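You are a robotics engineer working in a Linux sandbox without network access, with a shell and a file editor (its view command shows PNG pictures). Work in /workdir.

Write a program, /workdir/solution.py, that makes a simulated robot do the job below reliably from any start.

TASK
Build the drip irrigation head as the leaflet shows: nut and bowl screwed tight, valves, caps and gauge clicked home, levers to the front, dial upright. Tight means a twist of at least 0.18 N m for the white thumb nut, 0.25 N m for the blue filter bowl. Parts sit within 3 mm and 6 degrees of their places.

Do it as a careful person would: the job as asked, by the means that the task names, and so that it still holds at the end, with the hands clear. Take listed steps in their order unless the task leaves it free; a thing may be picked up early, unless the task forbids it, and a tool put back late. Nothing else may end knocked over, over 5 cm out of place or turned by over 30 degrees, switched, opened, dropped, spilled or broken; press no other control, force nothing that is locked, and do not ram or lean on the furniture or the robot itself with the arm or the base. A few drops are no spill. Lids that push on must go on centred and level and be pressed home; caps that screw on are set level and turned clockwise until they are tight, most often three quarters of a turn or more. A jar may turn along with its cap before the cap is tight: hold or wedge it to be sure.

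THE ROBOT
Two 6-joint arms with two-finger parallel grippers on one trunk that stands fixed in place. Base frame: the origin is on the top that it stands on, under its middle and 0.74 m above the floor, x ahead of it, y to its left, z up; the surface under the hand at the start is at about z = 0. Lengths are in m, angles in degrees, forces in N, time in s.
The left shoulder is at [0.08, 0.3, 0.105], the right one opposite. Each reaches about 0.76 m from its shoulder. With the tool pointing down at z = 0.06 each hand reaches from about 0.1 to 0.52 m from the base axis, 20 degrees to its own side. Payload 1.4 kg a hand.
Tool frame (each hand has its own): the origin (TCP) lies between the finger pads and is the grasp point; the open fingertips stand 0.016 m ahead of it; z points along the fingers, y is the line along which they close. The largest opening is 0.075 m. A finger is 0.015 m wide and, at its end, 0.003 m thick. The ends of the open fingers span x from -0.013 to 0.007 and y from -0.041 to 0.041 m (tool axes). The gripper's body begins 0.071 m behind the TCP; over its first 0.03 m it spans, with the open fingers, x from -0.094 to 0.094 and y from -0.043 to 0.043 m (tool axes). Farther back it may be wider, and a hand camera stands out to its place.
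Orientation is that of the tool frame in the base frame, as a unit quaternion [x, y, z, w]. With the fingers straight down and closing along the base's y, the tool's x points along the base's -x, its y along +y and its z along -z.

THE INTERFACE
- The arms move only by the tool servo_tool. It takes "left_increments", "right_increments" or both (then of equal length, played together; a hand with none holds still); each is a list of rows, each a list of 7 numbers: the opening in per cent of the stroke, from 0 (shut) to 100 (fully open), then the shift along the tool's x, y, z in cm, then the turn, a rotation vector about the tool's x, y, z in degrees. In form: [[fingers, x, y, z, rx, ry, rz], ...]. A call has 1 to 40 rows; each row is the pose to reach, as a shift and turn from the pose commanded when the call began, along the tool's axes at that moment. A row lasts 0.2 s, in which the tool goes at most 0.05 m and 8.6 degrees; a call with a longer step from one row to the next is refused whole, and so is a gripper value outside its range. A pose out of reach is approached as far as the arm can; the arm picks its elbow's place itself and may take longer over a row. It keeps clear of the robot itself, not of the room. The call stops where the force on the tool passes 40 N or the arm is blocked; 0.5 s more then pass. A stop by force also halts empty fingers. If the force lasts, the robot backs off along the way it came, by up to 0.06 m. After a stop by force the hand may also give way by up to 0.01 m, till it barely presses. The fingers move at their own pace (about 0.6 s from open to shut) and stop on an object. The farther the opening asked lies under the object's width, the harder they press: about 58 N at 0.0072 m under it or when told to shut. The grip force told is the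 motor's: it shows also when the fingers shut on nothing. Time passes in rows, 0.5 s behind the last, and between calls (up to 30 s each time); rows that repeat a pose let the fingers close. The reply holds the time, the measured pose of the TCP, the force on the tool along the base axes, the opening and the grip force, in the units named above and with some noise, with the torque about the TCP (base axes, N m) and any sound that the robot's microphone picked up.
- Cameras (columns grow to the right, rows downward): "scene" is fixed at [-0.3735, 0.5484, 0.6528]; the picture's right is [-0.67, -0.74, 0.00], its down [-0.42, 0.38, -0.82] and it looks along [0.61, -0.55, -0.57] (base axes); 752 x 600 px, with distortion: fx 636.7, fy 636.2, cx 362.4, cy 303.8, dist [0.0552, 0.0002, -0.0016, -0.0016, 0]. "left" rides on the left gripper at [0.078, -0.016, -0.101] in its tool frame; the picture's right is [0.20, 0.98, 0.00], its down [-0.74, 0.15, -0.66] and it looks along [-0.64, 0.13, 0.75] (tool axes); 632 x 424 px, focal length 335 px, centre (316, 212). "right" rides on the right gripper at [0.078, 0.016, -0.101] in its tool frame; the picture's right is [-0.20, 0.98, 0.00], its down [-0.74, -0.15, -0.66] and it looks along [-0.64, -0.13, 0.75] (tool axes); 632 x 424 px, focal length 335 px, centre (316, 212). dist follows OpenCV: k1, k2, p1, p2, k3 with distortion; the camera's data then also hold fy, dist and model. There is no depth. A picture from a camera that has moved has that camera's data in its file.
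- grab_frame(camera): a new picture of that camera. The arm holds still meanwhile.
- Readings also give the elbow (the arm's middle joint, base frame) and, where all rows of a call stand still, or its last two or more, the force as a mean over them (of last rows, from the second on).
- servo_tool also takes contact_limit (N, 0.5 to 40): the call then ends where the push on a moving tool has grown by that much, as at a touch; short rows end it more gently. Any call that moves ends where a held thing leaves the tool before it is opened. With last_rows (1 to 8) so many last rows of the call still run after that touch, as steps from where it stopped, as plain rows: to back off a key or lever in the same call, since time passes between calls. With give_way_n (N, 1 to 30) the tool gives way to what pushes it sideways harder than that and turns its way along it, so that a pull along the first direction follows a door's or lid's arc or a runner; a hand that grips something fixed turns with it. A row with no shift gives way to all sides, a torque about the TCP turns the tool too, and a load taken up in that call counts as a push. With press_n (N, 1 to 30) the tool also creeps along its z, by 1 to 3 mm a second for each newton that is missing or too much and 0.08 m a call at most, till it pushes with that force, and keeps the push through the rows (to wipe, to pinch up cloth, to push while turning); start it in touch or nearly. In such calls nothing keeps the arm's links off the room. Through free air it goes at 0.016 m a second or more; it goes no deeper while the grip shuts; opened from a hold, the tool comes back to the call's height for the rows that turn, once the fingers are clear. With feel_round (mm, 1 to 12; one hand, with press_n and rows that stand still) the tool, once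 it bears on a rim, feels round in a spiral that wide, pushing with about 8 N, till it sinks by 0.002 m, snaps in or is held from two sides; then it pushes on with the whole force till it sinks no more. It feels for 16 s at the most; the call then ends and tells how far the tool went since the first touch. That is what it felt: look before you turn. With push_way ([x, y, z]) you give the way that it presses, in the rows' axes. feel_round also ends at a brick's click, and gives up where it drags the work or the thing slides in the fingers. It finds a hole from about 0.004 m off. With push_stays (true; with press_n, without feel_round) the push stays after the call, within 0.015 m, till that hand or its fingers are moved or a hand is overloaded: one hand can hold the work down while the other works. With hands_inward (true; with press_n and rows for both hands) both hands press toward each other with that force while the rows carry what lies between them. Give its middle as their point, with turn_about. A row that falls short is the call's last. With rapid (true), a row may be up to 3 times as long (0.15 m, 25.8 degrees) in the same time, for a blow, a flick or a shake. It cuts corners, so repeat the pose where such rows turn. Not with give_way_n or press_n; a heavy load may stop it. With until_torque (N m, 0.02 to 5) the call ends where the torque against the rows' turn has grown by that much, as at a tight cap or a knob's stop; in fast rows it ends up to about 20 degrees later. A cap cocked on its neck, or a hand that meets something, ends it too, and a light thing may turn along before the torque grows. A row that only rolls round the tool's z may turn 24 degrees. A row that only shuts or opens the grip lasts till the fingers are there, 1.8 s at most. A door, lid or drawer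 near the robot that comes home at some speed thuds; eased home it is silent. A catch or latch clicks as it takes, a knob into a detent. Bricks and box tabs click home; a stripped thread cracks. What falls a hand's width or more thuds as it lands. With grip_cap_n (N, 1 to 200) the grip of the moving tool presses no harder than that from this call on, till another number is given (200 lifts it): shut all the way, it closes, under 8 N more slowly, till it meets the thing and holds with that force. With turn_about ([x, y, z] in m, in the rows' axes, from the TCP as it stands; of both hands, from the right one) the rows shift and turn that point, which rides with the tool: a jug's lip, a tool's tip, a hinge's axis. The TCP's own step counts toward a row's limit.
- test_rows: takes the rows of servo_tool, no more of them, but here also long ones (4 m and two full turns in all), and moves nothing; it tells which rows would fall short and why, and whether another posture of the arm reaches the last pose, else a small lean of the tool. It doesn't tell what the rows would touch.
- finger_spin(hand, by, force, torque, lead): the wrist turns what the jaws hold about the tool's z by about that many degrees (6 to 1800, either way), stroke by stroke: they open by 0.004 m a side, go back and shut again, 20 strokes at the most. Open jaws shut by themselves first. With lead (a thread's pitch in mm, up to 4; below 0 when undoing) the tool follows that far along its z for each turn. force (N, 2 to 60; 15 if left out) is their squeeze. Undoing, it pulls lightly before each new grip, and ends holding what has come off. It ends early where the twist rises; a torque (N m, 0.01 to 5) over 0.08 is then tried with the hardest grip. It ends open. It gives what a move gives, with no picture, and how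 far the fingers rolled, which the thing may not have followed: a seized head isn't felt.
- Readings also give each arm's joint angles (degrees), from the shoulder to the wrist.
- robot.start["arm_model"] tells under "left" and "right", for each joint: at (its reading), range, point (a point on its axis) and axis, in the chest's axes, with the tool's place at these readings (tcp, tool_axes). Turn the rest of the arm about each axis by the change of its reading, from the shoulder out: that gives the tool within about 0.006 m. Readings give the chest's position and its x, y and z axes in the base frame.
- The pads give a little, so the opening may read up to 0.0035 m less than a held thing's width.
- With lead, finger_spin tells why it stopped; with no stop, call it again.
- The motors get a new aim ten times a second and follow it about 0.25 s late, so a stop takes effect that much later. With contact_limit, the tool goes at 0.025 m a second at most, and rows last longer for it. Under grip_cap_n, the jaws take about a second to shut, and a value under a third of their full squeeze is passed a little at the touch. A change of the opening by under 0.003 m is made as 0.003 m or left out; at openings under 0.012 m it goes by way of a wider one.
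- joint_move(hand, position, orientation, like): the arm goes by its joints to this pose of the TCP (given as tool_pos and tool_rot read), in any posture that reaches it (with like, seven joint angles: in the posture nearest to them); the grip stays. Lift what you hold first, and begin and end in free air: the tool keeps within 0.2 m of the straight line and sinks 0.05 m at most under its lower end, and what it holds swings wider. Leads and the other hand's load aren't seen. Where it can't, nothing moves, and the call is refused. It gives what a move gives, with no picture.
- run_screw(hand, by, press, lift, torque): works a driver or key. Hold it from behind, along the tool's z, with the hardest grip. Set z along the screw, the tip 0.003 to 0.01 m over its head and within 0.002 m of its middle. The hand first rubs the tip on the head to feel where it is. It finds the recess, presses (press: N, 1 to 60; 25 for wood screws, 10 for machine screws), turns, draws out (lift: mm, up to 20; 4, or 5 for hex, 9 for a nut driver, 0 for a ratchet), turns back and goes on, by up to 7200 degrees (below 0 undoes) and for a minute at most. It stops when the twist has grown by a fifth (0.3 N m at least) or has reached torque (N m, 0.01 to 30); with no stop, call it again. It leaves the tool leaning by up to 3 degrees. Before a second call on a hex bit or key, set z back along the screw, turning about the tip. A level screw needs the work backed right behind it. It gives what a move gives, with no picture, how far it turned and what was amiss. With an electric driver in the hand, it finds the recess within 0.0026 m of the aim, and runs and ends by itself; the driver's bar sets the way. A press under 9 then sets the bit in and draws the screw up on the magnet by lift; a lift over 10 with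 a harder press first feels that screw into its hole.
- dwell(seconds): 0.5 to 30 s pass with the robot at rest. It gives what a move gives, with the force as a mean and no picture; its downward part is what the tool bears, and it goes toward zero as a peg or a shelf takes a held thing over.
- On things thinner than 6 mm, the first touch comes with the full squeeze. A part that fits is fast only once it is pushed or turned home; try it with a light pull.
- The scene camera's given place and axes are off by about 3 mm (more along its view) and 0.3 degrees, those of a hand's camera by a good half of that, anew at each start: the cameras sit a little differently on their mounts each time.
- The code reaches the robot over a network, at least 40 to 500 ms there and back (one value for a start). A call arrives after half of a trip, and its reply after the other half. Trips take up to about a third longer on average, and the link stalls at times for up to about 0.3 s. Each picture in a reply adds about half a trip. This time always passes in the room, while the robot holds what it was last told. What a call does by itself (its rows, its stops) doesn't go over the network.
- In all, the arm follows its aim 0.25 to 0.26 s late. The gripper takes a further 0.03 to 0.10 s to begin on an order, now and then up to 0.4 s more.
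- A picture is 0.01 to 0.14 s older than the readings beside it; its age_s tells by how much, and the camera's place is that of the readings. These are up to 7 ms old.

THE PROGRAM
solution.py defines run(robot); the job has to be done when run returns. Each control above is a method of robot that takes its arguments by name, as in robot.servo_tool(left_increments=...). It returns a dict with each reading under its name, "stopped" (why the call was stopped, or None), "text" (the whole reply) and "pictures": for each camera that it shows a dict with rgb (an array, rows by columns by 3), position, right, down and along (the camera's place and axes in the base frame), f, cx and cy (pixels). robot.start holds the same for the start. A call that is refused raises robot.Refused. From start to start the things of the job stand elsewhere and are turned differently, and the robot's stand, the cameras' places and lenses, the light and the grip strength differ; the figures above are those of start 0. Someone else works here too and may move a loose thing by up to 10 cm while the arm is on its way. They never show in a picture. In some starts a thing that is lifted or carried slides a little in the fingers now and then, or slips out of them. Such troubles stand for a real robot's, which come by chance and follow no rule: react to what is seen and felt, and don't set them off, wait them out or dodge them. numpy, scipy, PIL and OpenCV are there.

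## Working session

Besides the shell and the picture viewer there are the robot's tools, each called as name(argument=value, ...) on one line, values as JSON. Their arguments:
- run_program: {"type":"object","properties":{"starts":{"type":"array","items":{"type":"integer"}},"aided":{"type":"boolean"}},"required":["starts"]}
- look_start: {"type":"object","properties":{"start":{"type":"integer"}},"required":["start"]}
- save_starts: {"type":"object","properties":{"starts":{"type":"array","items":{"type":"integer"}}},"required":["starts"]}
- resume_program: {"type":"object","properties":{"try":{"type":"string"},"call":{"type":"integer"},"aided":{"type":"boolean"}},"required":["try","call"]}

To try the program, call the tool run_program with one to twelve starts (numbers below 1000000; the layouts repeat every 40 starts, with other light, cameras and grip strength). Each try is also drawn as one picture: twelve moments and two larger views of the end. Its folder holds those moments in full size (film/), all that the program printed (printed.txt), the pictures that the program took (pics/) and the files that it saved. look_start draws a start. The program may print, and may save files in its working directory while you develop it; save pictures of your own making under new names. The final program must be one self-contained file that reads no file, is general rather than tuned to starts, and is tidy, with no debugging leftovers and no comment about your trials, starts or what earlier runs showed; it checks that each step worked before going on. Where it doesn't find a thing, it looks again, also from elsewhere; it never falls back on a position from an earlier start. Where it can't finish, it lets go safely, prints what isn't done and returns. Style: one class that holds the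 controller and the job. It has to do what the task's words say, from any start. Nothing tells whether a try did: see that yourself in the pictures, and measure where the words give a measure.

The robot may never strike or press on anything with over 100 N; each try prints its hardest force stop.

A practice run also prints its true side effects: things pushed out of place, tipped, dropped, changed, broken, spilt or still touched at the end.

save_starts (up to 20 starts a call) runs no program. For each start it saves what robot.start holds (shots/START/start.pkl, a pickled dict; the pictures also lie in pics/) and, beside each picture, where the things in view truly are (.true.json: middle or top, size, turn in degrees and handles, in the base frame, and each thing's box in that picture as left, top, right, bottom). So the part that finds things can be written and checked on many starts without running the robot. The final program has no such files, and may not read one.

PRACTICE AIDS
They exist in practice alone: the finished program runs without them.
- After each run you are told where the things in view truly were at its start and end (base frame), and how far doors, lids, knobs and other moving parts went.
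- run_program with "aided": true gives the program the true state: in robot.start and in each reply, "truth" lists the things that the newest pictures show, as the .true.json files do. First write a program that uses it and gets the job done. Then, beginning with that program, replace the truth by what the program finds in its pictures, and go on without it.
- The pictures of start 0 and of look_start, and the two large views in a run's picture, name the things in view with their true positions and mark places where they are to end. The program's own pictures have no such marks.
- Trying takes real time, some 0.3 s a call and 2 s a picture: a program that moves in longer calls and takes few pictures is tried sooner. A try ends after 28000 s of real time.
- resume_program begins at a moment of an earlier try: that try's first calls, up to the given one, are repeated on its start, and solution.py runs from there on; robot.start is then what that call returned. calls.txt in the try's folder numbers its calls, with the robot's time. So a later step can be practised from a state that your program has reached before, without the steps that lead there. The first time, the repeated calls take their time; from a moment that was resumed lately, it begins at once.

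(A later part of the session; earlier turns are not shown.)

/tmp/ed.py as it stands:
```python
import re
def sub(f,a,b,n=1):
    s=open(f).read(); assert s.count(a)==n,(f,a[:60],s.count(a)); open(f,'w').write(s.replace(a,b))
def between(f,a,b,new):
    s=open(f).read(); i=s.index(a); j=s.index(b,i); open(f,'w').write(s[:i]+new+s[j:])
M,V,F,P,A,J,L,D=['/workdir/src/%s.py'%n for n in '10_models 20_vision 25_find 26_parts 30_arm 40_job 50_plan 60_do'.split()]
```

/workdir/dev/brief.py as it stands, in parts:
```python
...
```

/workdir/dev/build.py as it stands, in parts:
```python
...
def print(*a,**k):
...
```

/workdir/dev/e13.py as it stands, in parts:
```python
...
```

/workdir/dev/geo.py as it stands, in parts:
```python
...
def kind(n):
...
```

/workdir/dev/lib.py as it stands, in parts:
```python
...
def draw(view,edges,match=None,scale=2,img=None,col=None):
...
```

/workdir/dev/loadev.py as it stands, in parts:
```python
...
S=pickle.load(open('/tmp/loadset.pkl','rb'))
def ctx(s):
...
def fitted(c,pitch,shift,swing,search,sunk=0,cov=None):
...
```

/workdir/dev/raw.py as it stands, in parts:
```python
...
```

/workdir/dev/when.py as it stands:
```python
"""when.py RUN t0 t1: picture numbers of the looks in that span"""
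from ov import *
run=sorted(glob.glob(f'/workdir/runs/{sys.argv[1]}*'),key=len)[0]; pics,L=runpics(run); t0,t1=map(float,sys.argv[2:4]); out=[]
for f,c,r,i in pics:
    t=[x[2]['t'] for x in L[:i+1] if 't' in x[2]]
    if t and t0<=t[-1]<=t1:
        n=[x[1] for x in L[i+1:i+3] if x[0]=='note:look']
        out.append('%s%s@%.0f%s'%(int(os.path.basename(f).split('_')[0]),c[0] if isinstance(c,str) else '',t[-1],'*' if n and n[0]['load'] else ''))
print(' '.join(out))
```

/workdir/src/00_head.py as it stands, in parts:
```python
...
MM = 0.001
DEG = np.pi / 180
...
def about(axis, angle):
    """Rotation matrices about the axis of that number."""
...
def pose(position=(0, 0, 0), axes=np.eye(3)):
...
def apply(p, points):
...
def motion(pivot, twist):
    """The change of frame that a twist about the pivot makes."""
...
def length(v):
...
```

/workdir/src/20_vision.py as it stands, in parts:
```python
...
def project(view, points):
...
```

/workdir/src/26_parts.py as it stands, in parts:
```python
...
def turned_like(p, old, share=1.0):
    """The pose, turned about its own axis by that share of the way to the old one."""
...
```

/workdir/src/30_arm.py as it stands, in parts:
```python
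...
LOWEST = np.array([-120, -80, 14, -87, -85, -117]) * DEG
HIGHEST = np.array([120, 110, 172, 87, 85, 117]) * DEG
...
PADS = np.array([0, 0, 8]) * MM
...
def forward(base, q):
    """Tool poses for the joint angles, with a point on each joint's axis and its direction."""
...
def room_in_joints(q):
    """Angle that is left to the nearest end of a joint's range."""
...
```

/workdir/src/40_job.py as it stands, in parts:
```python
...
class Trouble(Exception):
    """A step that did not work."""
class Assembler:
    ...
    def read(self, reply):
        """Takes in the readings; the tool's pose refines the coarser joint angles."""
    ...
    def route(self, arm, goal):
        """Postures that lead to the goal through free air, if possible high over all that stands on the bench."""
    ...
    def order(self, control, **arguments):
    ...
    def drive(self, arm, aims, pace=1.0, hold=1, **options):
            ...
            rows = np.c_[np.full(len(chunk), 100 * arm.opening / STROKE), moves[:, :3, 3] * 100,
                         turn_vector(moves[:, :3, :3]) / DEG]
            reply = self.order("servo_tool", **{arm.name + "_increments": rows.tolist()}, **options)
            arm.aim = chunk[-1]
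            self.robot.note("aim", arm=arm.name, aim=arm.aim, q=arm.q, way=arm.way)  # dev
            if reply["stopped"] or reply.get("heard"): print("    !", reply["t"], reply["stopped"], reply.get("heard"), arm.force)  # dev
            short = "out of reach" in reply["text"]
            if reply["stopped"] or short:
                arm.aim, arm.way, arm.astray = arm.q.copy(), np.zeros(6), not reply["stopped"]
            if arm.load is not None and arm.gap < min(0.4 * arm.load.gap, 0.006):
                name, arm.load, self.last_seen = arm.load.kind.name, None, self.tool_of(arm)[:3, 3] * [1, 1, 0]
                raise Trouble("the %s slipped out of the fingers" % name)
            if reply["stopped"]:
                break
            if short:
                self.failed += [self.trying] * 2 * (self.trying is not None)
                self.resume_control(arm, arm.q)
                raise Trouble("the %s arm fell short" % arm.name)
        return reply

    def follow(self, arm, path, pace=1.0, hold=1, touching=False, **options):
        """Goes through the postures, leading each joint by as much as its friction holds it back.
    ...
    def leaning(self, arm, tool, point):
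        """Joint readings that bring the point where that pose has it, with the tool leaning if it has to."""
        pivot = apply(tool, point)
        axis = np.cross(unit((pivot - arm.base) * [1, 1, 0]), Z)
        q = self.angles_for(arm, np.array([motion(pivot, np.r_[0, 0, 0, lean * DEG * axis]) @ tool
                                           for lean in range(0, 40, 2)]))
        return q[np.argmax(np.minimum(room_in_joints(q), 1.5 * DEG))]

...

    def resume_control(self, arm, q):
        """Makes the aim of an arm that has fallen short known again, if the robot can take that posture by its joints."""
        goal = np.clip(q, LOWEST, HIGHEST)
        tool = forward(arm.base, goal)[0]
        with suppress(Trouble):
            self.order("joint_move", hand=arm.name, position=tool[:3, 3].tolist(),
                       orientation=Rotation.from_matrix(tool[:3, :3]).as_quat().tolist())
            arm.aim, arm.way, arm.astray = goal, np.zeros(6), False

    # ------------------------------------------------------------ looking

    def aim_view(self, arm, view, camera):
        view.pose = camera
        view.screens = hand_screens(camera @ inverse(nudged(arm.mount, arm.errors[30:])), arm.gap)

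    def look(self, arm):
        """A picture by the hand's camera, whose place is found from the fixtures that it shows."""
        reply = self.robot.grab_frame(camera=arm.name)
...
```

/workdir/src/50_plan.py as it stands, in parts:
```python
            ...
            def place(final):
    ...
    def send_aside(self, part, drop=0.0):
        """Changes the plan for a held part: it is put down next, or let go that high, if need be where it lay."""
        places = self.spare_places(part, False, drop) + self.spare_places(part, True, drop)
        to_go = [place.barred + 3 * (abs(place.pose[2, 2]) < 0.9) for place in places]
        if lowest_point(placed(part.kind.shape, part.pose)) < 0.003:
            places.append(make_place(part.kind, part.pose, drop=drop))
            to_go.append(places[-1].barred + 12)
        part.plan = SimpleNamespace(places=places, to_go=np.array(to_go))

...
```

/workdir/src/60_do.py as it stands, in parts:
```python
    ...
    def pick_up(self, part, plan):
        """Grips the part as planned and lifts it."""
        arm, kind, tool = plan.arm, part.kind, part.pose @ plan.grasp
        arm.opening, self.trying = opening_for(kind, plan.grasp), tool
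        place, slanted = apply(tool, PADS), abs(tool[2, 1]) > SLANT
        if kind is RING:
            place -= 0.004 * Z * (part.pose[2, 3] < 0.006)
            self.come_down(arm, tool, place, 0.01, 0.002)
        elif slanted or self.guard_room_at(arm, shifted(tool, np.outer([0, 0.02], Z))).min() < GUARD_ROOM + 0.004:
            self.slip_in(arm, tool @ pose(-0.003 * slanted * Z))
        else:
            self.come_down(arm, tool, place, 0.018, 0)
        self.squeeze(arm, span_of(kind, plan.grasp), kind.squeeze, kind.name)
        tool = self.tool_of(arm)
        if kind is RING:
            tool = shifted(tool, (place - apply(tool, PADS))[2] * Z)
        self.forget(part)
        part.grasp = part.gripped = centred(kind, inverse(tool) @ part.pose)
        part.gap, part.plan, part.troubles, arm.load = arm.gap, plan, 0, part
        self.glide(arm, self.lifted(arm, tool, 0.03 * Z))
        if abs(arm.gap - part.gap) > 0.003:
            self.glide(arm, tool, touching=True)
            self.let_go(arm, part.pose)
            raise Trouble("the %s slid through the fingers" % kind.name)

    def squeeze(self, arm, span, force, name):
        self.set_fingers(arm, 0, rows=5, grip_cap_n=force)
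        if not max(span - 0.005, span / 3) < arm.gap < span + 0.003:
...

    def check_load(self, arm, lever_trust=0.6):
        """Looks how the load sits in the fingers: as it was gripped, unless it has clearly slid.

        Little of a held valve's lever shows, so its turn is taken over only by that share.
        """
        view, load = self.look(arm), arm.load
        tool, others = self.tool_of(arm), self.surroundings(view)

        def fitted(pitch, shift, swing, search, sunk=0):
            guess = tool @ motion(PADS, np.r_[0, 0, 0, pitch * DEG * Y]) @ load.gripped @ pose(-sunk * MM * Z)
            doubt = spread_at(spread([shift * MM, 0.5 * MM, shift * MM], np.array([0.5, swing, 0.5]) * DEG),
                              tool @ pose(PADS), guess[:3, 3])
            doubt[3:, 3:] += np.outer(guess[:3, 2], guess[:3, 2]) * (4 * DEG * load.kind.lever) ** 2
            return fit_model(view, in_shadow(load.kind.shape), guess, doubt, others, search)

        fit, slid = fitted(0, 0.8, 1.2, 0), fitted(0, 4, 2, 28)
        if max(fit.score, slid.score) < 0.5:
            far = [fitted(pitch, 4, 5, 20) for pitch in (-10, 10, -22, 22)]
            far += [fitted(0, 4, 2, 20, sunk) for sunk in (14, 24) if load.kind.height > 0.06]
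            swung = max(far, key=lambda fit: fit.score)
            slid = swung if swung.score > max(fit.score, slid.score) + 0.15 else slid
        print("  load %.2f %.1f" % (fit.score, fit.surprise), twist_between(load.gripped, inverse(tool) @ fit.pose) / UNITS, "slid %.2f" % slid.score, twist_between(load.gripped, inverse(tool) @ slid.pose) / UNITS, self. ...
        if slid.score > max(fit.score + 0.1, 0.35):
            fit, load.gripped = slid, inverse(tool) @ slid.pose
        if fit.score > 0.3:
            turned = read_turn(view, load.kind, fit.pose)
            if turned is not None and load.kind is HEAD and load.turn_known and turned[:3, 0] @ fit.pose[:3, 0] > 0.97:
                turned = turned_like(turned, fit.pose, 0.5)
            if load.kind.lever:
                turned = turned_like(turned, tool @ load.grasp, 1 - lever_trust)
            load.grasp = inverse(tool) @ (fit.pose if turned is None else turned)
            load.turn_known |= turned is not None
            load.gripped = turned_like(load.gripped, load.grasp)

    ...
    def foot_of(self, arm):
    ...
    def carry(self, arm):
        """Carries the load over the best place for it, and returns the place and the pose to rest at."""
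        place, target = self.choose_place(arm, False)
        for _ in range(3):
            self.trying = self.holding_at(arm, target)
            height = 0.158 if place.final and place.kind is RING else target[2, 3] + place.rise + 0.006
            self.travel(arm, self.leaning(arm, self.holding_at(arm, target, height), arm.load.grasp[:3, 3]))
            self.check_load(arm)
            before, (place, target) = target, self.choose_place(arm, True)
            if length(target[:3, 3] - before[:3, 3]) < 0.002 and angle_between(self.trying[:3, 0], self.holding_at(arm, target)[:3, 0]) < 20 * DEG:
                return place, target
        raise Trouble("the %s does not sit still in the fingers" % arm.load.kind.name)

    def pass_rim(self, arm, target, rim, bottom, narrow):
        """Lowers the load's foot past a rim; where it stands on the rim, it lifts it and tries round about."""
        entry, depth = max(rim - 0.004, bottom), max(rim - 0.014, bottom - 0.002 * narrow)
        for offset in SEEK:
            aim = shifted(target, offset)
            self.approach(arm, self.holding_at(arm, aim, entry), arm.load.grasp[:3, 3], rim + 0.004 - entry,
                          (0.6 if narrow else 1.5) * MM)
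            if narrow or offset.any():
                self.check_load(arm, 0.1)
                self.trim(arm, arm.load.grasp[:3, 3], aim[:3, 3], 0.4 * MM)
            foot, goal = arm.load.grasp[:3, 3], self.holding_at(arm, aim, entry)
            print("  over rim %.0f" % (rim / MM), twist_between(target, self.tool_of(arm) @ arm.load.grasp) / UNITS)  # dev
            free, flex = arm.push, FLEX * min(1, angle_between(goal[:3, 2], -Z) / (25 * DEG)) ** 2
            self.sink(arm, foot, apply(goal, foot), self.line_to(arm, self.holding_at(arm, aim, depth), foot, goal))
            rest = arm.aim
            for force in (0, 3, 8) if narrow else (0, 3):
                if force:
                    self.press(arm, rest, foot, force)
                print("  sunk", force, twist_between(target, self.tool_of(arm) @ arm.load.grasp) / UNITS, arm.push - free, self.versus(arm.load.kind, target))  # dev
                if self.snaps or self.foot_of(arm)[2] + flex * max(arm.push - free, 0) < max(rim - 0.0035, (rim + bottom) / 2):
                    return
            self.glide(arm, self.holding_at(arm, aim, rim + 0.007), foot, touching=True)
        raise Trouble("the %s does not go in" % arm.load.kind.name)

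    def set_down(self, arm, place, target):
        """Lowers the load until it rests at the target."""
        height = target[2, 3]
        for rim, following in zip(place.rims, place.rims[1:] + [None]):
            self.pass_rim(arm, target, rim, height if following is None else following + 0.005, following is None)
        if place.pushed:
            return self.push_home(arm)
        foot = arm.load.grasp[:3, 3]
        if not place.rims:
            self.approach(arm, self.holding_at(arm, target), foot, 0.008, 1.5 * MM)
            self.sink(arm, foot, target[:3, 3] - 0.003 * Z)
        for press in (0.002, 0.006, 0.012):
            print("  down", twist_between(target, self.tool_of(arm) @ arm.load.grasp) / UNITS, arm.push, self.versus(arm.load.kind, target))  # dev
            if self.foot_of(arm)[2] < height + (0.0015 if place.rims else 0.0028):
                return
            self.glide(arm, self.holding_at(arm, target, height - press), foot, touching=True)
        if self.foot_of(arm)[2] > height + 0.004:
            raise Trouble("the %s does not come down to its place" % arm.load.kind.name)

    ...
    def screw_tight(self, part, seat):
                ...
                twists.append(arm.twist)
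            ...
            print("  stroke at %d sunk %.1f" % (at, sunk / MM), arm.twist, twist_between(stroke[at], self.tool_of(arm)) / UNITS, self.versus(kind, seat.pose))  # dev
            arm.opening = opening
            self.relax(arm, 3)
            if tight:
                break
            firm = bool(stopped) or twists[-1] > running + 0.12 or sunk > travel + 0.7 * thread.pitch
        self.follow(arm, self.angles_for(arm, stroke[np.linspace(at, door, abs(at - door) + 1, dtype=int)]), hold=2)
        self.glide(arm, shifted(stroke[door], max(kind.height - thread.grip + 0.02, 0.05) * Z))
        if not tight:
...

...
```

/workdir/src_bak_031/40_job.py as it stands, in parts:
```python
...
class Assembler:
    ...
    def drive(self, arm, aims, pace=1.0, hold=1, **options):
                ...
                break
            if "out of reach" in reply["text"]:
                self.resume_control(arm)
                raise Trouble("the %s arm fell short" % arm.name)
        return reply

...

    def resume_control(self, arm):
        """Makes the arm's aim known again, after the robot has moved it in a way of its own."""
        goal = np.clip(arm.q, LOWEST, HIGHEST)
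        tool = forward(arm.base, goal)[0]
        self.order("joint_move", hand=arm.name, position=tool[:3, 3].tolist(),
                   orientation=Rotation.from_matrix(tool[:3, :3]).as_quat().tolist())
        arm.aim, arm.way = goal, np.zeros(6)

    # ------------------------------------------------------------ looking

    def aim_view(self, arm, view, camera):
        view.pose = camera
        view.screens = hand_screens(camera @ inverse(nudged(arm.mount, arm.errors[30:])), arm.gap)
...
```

```bash
cd /workdir/dev; export OMP_NUM_THREADS=1; python3 drift.py 032_start142 right | cut -c1-2500 | rev | cut -c1-700 | rev; echo; python3 drift.py 032_start122 left | cut -c200-900; echo; python3 drift.py 033_start175 left | rev | cut -c1-900 | rev; echo; cd ..; python3 dev/raw.py 032_start142 1333 1337 400; python3 dev/raw.py 033_start169 742 751 200; python3 dev/raw.py 033_start169 940 942 600
```

```text
3  0  3  0 -1  0] | 133 [ 0 -2 -1  0  0 -1] | 135 [ 2  1  6  0 -1  1] | 153 [ 2  0 -2  0  0  0] | 156 [ 0 -1  3  0  0  0] | 175 [3 1 1 0 0 1] | 179 [ 0 -1  2 -1  0  0] | 192 joint_move | 215 joint_move | 224 [ 2 -3  1 -1  0  0] | 241 [-2 -1  1  0  0  0] | 281 [3 0 2 0 0 0] | 308 [ 5 -3  6  0 -1  0] | 322 [ 2  0  6  0 -1  0] | 353 [-3 -6 -5  0  1 -1] | 373 [ 3 -4  9 -2 -2  0] | 402 [ 5 -1  5  0 -1  0] | 420 [-1  1  3  0  0  0] | 696 stopped in row 37 (left hand): the torque grew by the amount | 721 [ 1 -1 -1  0  0 -1] | 729 [ 2 -6  2  0  0 -1] | 748 [ 3 -2 14 -2 -2 -1] | 779 [-3  3  1  0  0 -1] | 905 stopped in row 13 (left hand): the torque grew by the amount | 930 [ 1  1  0  0  0 -2] | 937 [


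1333.5 servo_tool right 10 [61.3 -1.3  0.2  3.6 -2.7 -5.7 -2.4] [-33.2, -10.6, 0.0, 136.7, 78.3, 76.8, 32.1] gap 45.5 [3.0, -2.8, 1.7]
    aim [-32.5 -11.2 144.8  67.2 -13.4  33.1] q [-33.2 -10.6 136.7  78.4 -13.2  32.1]
     t: 1333.5
1334.3 joint_move right {'hand': 'right', 'position': [0.1564484160960557, -0.2905164200431173, 0.07402407127755511], 'orientation': [0.5441243597436959, 0.8045481881806068, 0.11419216985474437, -0.20878467944914236]}  [-33.3, -10.6, 0.0, 136.7, 78.3, 76.8, 32.0] gap 45.5 [-1.0, -0.1, 0.5]
     t: 1334.3
744.1 servo_tool right 15 [68.  -0.5 -0.6 -0.  11.3 -0.3 78.9] [50.9, 17.7, 0.0, 77.2, 77.5, 91.0, 6.4] gap 51.3 [-2.8, -2.9, -2.7]
    aim [50.7 18.5 76.5 77.1  1.8  7.8] q [50.9 17.7 77.2 77.5  1.   6.4]
     t: 744.1
746.3 servo_tool right 8 [68.  -0.  -0.4 -5.9 -0.4 -5.1  1.2] [50.7, 16.0, 0.0, 67.7, 84.3, 91.6, 7.5] gap 51.3 [1.9, 2.5, 1.6]
    aim [50.3 14.8 67.5 84.7  2.1  8.5] q [50.7 15.9 67.7 84.3  1.6  7.5]
     t: 746.3
749.5 servo_tool right 11 [ 94.7 -15.1  -7.9  12.   -0.6  -8.   -1.3] [38.2, 48.4, 0.0, 35.7, 75.9, 88.7, -4.4] gap 71.2 [-5.1, -3.9, -3.0]
    aim [38.2 52.1 28.6 78.3 -1.9 -4.5] q [38.2 48.4 35.7 75.9 -1.3 -4.4]
     t: 749.5
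941.2 servo_tool right 22 [ 0.   0.2  0.3  0.1  0.1  0.  74.1] [44.5, 18.4, 0.0, 83.7, 78.4, 90.5, 67.1] gap 56.4 [-1.1, -1.4, 0.0]
    aim [ 44.6  11.1  92.5  76.3   0.1 106.6] q [44.5 18.4 83.7 78.4  0.5 67.1]
     t: 941.2bash: rev: command not found
bash: rev: command not found
bash: rev: command not found
bash: rev: command not found
Exception ignored on flushing sys.stdout:
BrokenPipeError: [Errno 32] Broken pipe
```

```bash
cd /workdir && cat > /tmp/e3.py <<'E'
exec(open('/tmp/ed.py').read())
sub(J,'arm.aim, arm.way, arm.astray = arm.q.copy(), np.zeros(6), not reply["stopped"]','arm.aim, arm.way, arm.astray = arm.q.copy(), np.zeros(6), True')
sub(J,'                self.resume_control(arm, arm.q)\n','                self.resume_control(arm)\n')
sub(J,'''            arm.opening = opening
        reply = self.follow(arm, self.route(arm, goal), hold=2)
        if reply["stopped"] or np.abs(arm.q - goal).max() > 6 * DEG:
            raise Trouble("the %s arm was held up on its way" % arm.name)
        if arm.astray:
            self.resume_control(arm, goal)
''','''            arm.opening = opening
        self.resume_control(arm)
        reply = self.follow(arm, self.route(arm, goal), hold=2)
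        if reply["stopped"] or np.abs(arm.q - goal).max() > 8 * DEG:
            raise Trouble("the %s arm was held up on its way" % arm.name)
        self.resume_control(arm)
''')
between(J,'    def resume_control(self, arm, q):','    # ------------------------------------------------------------ looking','''    def resume_control(self, arm):
        """Makes the aim of an arm that was stopped known again, if the robot can take its posture by the joints."""
        if not arm.astray:
            return
        goal = np.clip(arm.q, LOWEST, HIGHEST)
        tool = forward(arm.base, goal)[0]
        with suppress(Trouble):
            self.order("joint_move", hand=arm.name, position=tool[:3, 3].tolist(),
                       orientation=Rotation.from_matrix(tool[:3, :3]).as_quat().tolist())
            arm.aim, arm.way, arm.astray = goal, np.zeros(6), False

''')
sub(D,'''        if slid.score > max(fit.score + 0.1, 0.35):
''','''        ends = np.outer([0, load.kind.height], Z)
        moved = length(project(view, apply(slid.pose, ends)) - project(view, apply(fit.pose, ends)))
        if slid.score > max(fit.score + (0.1 if moved.max() > 5 else 0.3), 0.35):
''')
sub(D,'if self.foot_of(arm)[2] > height + 0.004:\n            raise Trouble("the %s does not come down','if self.foot_of(arm)[2] > height + (0.004 if place.rims or place.final else 0.011):\n            raise Trouble("the %s does not come down')
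sub(L,'to_go = [place.barred + 3 * (abs(place.pose[2, 2]) < 0.9) for place in places]','to_go = [place.barred + 3 * (abs(place.pose[2, 2]) < 0.9) + 3 * part.troubles * len(place.rims) for place in places]')
E
python3 /tmp/e3.py; cd dev; export OMP_NUM_THREADS=1; python3 - <<'E'
from loadev import *
R=pickle.load(open('/tmp/loadres.pkl','rb'))
for r in R:
    s=S[r['i']]
    if r['sb']>max(r['sa']+0.1,0.35):
        v,tool,_,k,g=ctx(s); ends=np.outer([0,k.height],Z); mid=np.array([k.middle])
        print(s['name'][9:],r['kind'][:4],'%.2f %.2f'%(r['sa'],r['sb']),length(project(v,apply(r['pb'],ends))-project(v,apply(r['pa'],ends))).round(1),length(project(v,apply(r['pb'],mid))-project(v,apply(r['pa'],mid))).round(1),'%.1f %.1f'%(length(r['ea']),length(r['eb'])))
E
python3 when.py 033_start169 1170 1190; python3 when.py 033_start175 1008 1025;  python3 when.py 032_start143 980 1000
```

```text
100 head 0.80 0.90 [0.3 0.6] [0.4] 1.2 3.0
93 cap 0.03 0.85 [16.4 16.1] [16.3] 8.7 1.5
95 pack 0.62 0.76 [0.5 1.7] [0.6] 0.3 2.3
95 valv 0.07 0.69 [34.1 48.5] [39.8] 20.4 1.1
99 valv 0.46 0.56 [1.6 0.6] [1.3] 0.6 3.5
132 head 0.44 0.57 [1.2 1. ] [1.1] 2.5 1.5
132 head 0.47 0.61 [2.1 0.8] [1.4] 1.8 6.2
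137 head 0.42 0.61 [6.7 7.2] [6.9] 1.8 1.9
140 head 0.58 0.71 [1.3 0.6] [0.9] 1.0 3.8
143 head 0.63 0.73 [1.3 0.9] [1.1] 0.3 3.6
156 head 0.37 0.54 [6.4 5.7] [5.9] 2.1 4.7
162 pack 0.08 0.59 [18.9 19.9] [19.4] 8.2 1.4
182 head 0.53 0.63 [0.2 1.9] [1.1] 1.1 3.7
215 gaug 0.54 0.67 [5.  1.4] [2.1] 0.6 7.6
222 pack 0.10 0.80 [7.3 5.2] [6.2] 5.2 1.6
238 gaug 0.56 0.73 [6.5 0.7] [3.] 1.2 7.7
627r@1174* 633r@1181*
475l@1016* 479l@1022*
514r@987* 517r@991*
```

```bash
cd /workdir && cat > /tmp/e4.py <<'E'
exec(open('/tmp/ed.py').read())
sub(D,'''        ends = np.outer([0, load.kind.height], Z)
        moved = length(project(view, apply(slid.pose, ends)) - project(view, apply(fit.pose, ends)))
        if slid.score > max(fit.score + (0.1 if moved.max() > 5 else 0.3), 0.35):
''','''        pixels = project(view, np.array([apply(one.pose, load.kind.middle) for one in (fit, slid)]))
        if slid.score > max(fit.score + (0.1 if length(pixels[1] - pixels[0]) > 4 else 0.3), 0.35):
''')
E
python3 /tmp/e4.py; cd dev; export OMP_NUM_THREADS=1; python3 - <<'E'
from loadev import *
ims=[]
for nm,pic in (('033_start169',627),('033_start169',633),('033_start175',475),('033_start175',479),('032_start143',514),('032_start143',517)):
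    s=[s for s in S if s['name']==nm and s['pic']==pic][0]; c=ctx(s); v,tool,oth,k,g=c; a=fitted(c,0,0.8,1.2,0)
    im=cv2.resize(np.clip(v.image*1.3,0,255).astype(np.uint8)[:,:,::-1],None,fx=2.5,fy=2.5,interpolation=cv2.INTER_CUBIC)
    im=draw(v,a.edges,None,2.5,im); u=(project(v,apply(a.pose,np.array([[0,0,0.035]])))[0]*2.5).astype(int)
    ims.append(im[max(u[1]-250,0):max(u[1]-250,0)+480,u[0]-240:u[0]+240])
cv2.imwrite('/tmp/a.png',np.vstack([np.hstack(ims[0::2]),np.hstack(ims[1::2])]))
E
```

```text
(no output)
```

View /tmp/a.png

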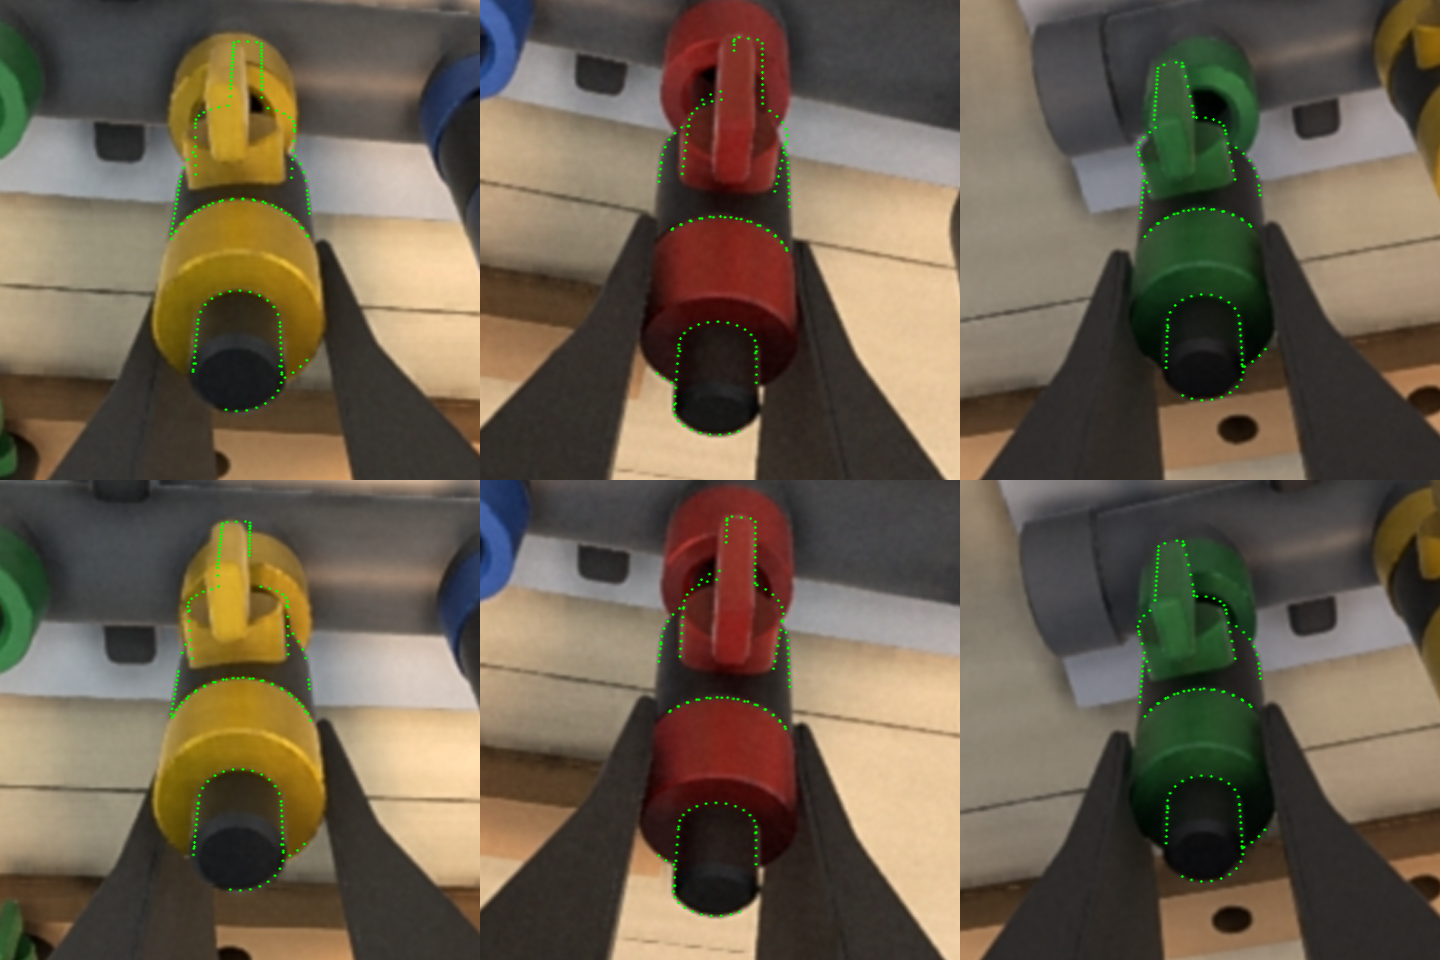

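```bash
cd /workdir && cat > /tmp/e5.py <<'E'
exec(open('/tmp/ed.py').read())
sub(D,'''    def check_load(self, arm, lever_trust=0.6):
        """Looks how the load sits in the fingers: as it was gripped, unless it has clearly slid.

        Little of a held valve's lever shows, so its turn is taken over only by that share.
        """''','''    def check_load(self, arm, lever_shows=False):
        """Looks how the load sits in the fingers: as it was gripped, unless it has clearly slid.

        A valve's turn is read only where its lever shows, which it doesn't before the socket of its colour.
        """''')
sub(D,'''        def fitted(pitch, shift, swing, search, sunk=0):
            guess = tool @ motion(PADS, np.r_[0, 0, 0, pitch * DEG * Y]) @ load.gripped @ pose(-sunk * MM * Z)
''','''        def fitted(pitch, shift, swing, search, sunk=0, spin=0):
            guess = tool @ motion(PADS, np.r_[0, 0, 0, pitch * DEG * Y]) @ load.gripped @ pose(-sunk * MM * Z, about(2, spin * DEG))
''')
sub(D,'(4 * DEG * load.kind.lever) ** 2','(4 * DEG * lever_shows) ** 2')
sub(D,'''        fit, slid = fitted(0, 0.8, 1.2, 0), fitted(0, 4, 2, 28)
''','''        fit = max((fitted(0, 0.8, 1.2, 0, spin=spin) for spin in ((0, -7, 7) if lever_shows else (0,))), key=lambda fit: fit.score)
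        slid = fitted(0, 4, 2, 28)
''')
sub(D,'''            if load.kind.lever:
                turned = turned_like(turned, tool @ load.grasp, 1 - lever_trust)
''','')
sub(D,'self.check_load(arm, 0.1)','self.check_load(arm)')
sub(D,'''            raise Trouble("the %s slid through the fingers" % kind.name)
''','''            raise Trouble("the %s slid through the fingers" % kind.name)
        if kind.lever:
            self.check_load(arm, lever_shows=True)
''')
E
python3 /tmp/e5.py; python3 dev/build.py dev/x_dev.py dev/e13.py && python3 dev/names.py | grep undefined; grep -n "def check_load" -A42 src/60_do.py; grep -h "slip in" runs/033*/dbg.txt | cut -c1-140 | awk 'NR%4==0' | head -24; grep -c "fell short" runs/033*/dbg.txt | tr '\n' ' '; python3 dev/brief.py 033 173 '== pack' 9;  python3 dev/brief.py 033 182 '== head' 20 'look|load'
```

```text
102:    def check_load(self, arm, lever_shows=False):
103-        """Looks how the load sits in the fingers: as it was gripped, unless it has clearly slid.
104-
105-        A valve's turn is read only where its lever shows, which it doesn't before the socket of its colour.
106-        """
107-        view, load = self.look(arm), arm.load
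108-        tool, others = self.tool_of(arm), self.surroundings(view)
109-
110-        def fitted(pitch, shift, swing, search, sunk=0, spin=0):
111-            guess = tool @ motion(PADS, np.r_[0, 0, 0, pitch * DEG * Y]) @ load.gripped @ pose(-sunk * MM * Z, about(2, spin * DEG))
112-            doubt = spread_at(spread([shift * MM, 0.5 * MM, shift * MM], np.array([0.5, swing, 0.5]) * DEG),
113-                              tool @ pose(PADS), guess[:3, 3])
114-            doubt[3:, 3:] += np.outer(guess[:3, 2], guess[:3, 2]) * (4 * DEG * lever_shows) ** 2
115-            return fit_model(view, in_shadow(load.kind.shape), guess, doubt, others, search)
116-
117-        fit = max((fitted(0, 0.8, 1.2, 0, spin=spin) for spin in ((0, -7, 7) if lever_shows else (0,))), key=lambda fit: fit.score)
118-        slid = fitted(0, 4, 2, 28)
119-        if max(fit.score, slid.score) < 0.5:
120-            far = [fitted(pitch, 4, 5, 20) for pitch in (-10, 10, -22, 22)]
121-            far += [fitted(0, 4, 2, 20, sunk) for sunk in (14, 24) if load.kind.height > 0.06]
122-            swung = max(far, key=lambda fit: fit.score)
123-            slid = swung if swung.score > max(fit.score, slid.score) + 0.15 else slid
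124-        print("  load %.2f %.1f" % (fit.score, fit.surprise), twist_between(load.gripped, inverse(tool) @ fit.pose) / UNITS, "slid %.2f" % slid.score, twist_between(load.gripped, inverse(tool) @ slid.pose) / UNITS, self.versus(load.kind, fit.pose))  # dev
125-        pixels = project(view, np.array([apply(one.pose, load.kind.middle) for one in (fit, slid)]))
126-        if slid.score > max(fit.score + (0.1 if length(pixels[1] - pixels[0]) > 4 else 0.3), 0.35):
127-            fit, load.gripped = slid, inverse(tool) @ slid.pose
128-        if fit.score > 0.3:
129-            turned = read_turn(view, load.kind, fit.pose)
130-            if turned is not None and load.kind is HEAD and load.turn_known and turned[:3, 0] @ fit.pose[:3, 0] > 0.97:
131-                turned = turned_like(turned, fit.pose, 0.5)
132-            load.grasp = inverse(tool) @ (fit.pose if turned is None else turned)
133-            load.turn_known |= turned is not None
134-            load.gripped = turned_like(load.gripped, load.grasp)
135-
136-    def let_go(self, arm, target):
137-        """Leaves the load at the target, and draws the hand back to where it has it in view."""
138-        self.relax(arm)
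139-        part, arm.load = arm.load, None
140-        part.pose, part.quality = target, 1.0
141-        self.parts.append(part)
142-        self.set_fingers(arm, 0.013 if part.kind is RING else opening_for(part.kind, inverse(part.grasp)) - 0.002, rows=3)
143-        self.draw_back(arm)
144-
  slip in 0.024 [ 9.78  0.75  2.09  0.62 -0.38  0.82] [8.48 4.34 3.24] [ 0.5 -0.1  0.3] [15.9]
  slip in 0 [-0.31  0.34  0.1   0.25  0.16 -0.17] [0.5  0.1  0.07] [1.6 0.  1.6] [14.53]
  slip in 0 [ 3.6  -0.01  1.22  0.1   0.02  0.65] [0.5  3.57 1.2 ] [ 0.4 -0.3  2.6] [10.36]
  slip in 0 [-0.94 -0.33 -0.29 -0.23  0.29 -0.07] [1.   0.18 0.38] [-1.5 -1.1  4.8] [12.73]
  slip in 0 [-0.8  -3.78  4.2  -1.17 -0.08  0.46] [4.89 0.71 3.04] [ 3.5 -1.5 -0.7] [9.49]
  slip in 0 [-2.54  0.58  3.63  0.01  0.45 -0.11] [2.38 3.53 1.54] [0.7 1.1 7.4] [15.89]
  slip in 0.024 [ 0.01 -0.08  0.99 -0.05  0.32  0.08] [0.53 0.04 0.84] [ 1.1 -1.6  1.4] [21.55]
  slip in 0.024 [ 1.71  0.87  1.28  0.06  0.06 -0.71] [1.51 1.41 1.13] [1.  2.  1.7] [12.21]
  slip in 0.024 [ 3.26 -0.12 -0.94  0.07 -0.28 -0.32] [2.88 1.74 0.69] [ 0.2 -1.9  1.8] [10.87]
  slip in 0 [-1.94  0.04  3.56 -0.13  0.26  0.02] [3.01 2.34 1.5 ] [ 4.4  0.9 -0.9] [4.62]
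  slip in 0 [-2.08  0.99  1.95 -0.03  0.43 -0.29] [1.35 2.66 0.75] [-1.7  1.9  1.6] [9.24]
runs/033_start162/dbg.txt:0 runs/033_start169/dbg.txt:0 runs/033_start173/dbg.txt:0 runs/033_start175/dbg.txt:0 runs/033_start182/dbg.txt:0 runs/033_start188/dbg.txt:0 runs/033_start196/dbg.txt:0 runs/033_start198/dbg.txt:0 runs/033_start215/dbg.txt:0 runs/033_start222/dbg.txt:0 runs/033_start228/dbg.txt:0 runs/033_start238/dbg.txt:0 == pack t 145 cpu 18 wall 174
look left score 0.42 n 24 reach 6 surprise 0.8 moved [-0 0 -0 0 0 0]
seen pack q 4.2 turn_known True T[0 -0 -0] y135 t0 z 0
plan left 1.7 lean 5 change [1.4 1.2 -1.0 -0.1 0.2 0.1]
slip in 0.0 [0.9 0.1 0.4 0.3 0.2 -0.1] [0.3 0.9 0.4] [1.8 -0.9 1.7] [20.3]
slip in 0 [-0.3 0.3 0.1 0.2 0.2 -0.2] [0.5 0.1 0.1] [1.6 0 1.6] [14.5]
Trouble: the fingers did not close on the pack (gap 0 mm).
look left score 0.00 n 0 reach 6 surprise 0.0 moved [-0 0 -0 0 0 0]
seen pack q 0.6 turn_known True T[-39 74 -0] y135 t0 z 0
== head t 1385 cpu 39 wall 2314
seen head q 2.8 turn_known True T[0 -0 -1] y-116 t0 z 0
plan right 1.6 lean 5 change [-1.3 1.2 -3.0 -0.1 0.7 1.1]
at grasp [-0.1 0.1 -0.3 -0.0 -0.2 -0.5] 0.6
to final [271.4 8.9 102] lean 5
over rim 112 [0.0 -0.2 12.0 0.9 -1.1 -0.2]
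sunk 0 [0.4 -0.0 6.9 14.0 -9.8 -0.2] 2.6 T[-3 -5 6] y178 t17 z 103
sunk 3 [0.4 -0.5 6.0 14.3 -10.1 -0.1] 5.9 T[-3 -5 5] y178 t18 z 103
! 1445.2 stopped in row 5 (right hand): the arm was blocked; the commanded pose is now the measured one None [0.8 0.5 1.7]
pushed 40 [0.8 0.5 1.7] [270.5 6.8 104.0] T[1 2 3] y179 t18 z 101
Trouble: the head did not click home.
to final [271.4 8.9 102] lean 5
over rim 112 [-0.1 -0.0 9.3 0.4 -1.5 -1.5]
sunk 0 [0.9 -0.8 6.7 0.7 -1.4 -0.0] 6.4 T[-1 -1 7] y-179 t2 z 109
sunk 3 [1.1 -0.9 4.3 0.6 -0.9 0.2] 7.3 T[-1 -1 5] y-178 t1 z 107
! 1476.0 None snap [-2 -1.2 21.2]
pushed 20 [-2 -1.2 21.2] [272.1 7.0 97.2] T[-1 2 4] y-178 t1 z 100
== head t 1485 cpu 46 wall 2596
seen head q 4.2 turn_known True T[-0 1 -1] y-94 t0 z 0
plan right 0.9 lean 5 change [0.8 -6.5 1.7 -2.2 -0.7 0.7]
```

```bash
cd /workdir && python3 dev/raw.py 033_start182 1418 1432 0 | cut -c1-170 | head -20; grep -h "sunk 0" runs/03[0-3]_start*/dbg.txt | python3 -c "
import sys,re,numpy as np
a=np.array([[float(x) for x in re.findall(r'-?\d+\.\d*(?:e-?\d+)?',l)][:6] for l in sys.stdin]); print(len(a),np.histogram(np.hypot(a[:,3],a[:,4]),[0,1,2,3,4,6,8,30])[0])"
```

```text
1419.3 servo_tool right 3 [ 0.  -0.1 -0.3  0.   0.7 -0.3 -0. ] [47.3, 14.8, 0.0, 86.7, 75.7, 86.3, 116.5] gap 25.0 [2.7, 1.7, 1.0]
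    aim [ 47.5  14.1  86.4  76.   -3.1 117. ] q [ 47.3  14.8  86.7  75.7  -3.7 116.5]
1424.5 servo_tool right 15 [  0.   -0.4  -0.2   1.3 -12.3   9.8  -1.6] [45.7, 0.6, 0.0, 108.6, 52.6, 83.4, 115.4] gap 25.0 [1.5, 1.4, 3.6]
    aim [ 45.4   0.7 109.2  51.4  -7.  114.7] q [ 45.7   0.6 108.6  52.6  -6.6 115.4]
1426.4 servo_tool right 4 [ 0.  -0.9 -1.   0.8  2.4 -2.2  0.2] [45.6, 0.2, 0.0, 109.4, 51.8, 83.3, 115.2] gap 25.0 [1.7, 1.4, 6.9]
    aim [ 45.4   1.4 110.   53.   -6.  114.5] q [ 45.6   0.2 109.4  51.8  -6.7 115.2]
1428.9 servo_tool right 7 [ 0.  -2.3 -2.7  2.   6.5 -6.   0.1] [45.7, 0.2, 0.0, 109.6, 51.9, 83.7, 115.1] gap 25.0 [0.3, 0.7, 13.5]
    aim [ 45.4   3.4 112.   57.4  -3.2 113.9] q [ 45.7   0.2 109.6  51.9  -6.3 115.1]
1430.9 servo_tool right 5 [ 0.  -1.  -1.3  1.1  3.2 -2.9 -0.1] [45.7, 0.3, 0.0, 109.6, 52.0, 83.8, 115.0] gap 25.0 [-1.1, -0.3, 15.0]
    aim [ 45.4   4.4 113.   59.6  -1.8 113.6] q [ 45.7   0.3 109.6  52.   -6.2 115. ]
854 [679 147  19   8   0   0   1]
```

```bash
cd /workdir && cat > /tmp/e6.py <<'E'
exec(open('/tmp/ed.py').read())
sub(J,'return q[np.argmax(np.minimum(room_in_joints(q), 1.5 * DEG))]','return q[np.argmax(np.minimum(room_in_joints(q * [0, 1, 1, 1, 0, 0]), 1.5 * DEG))]')
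E
python3 /tmp/e6.py; python3 dev/build.py dev/x_dev.py dev/e13.py && python3 dev/names.py | grep undefined; cp -r src src_bak_034
```

```text
(no output)
```

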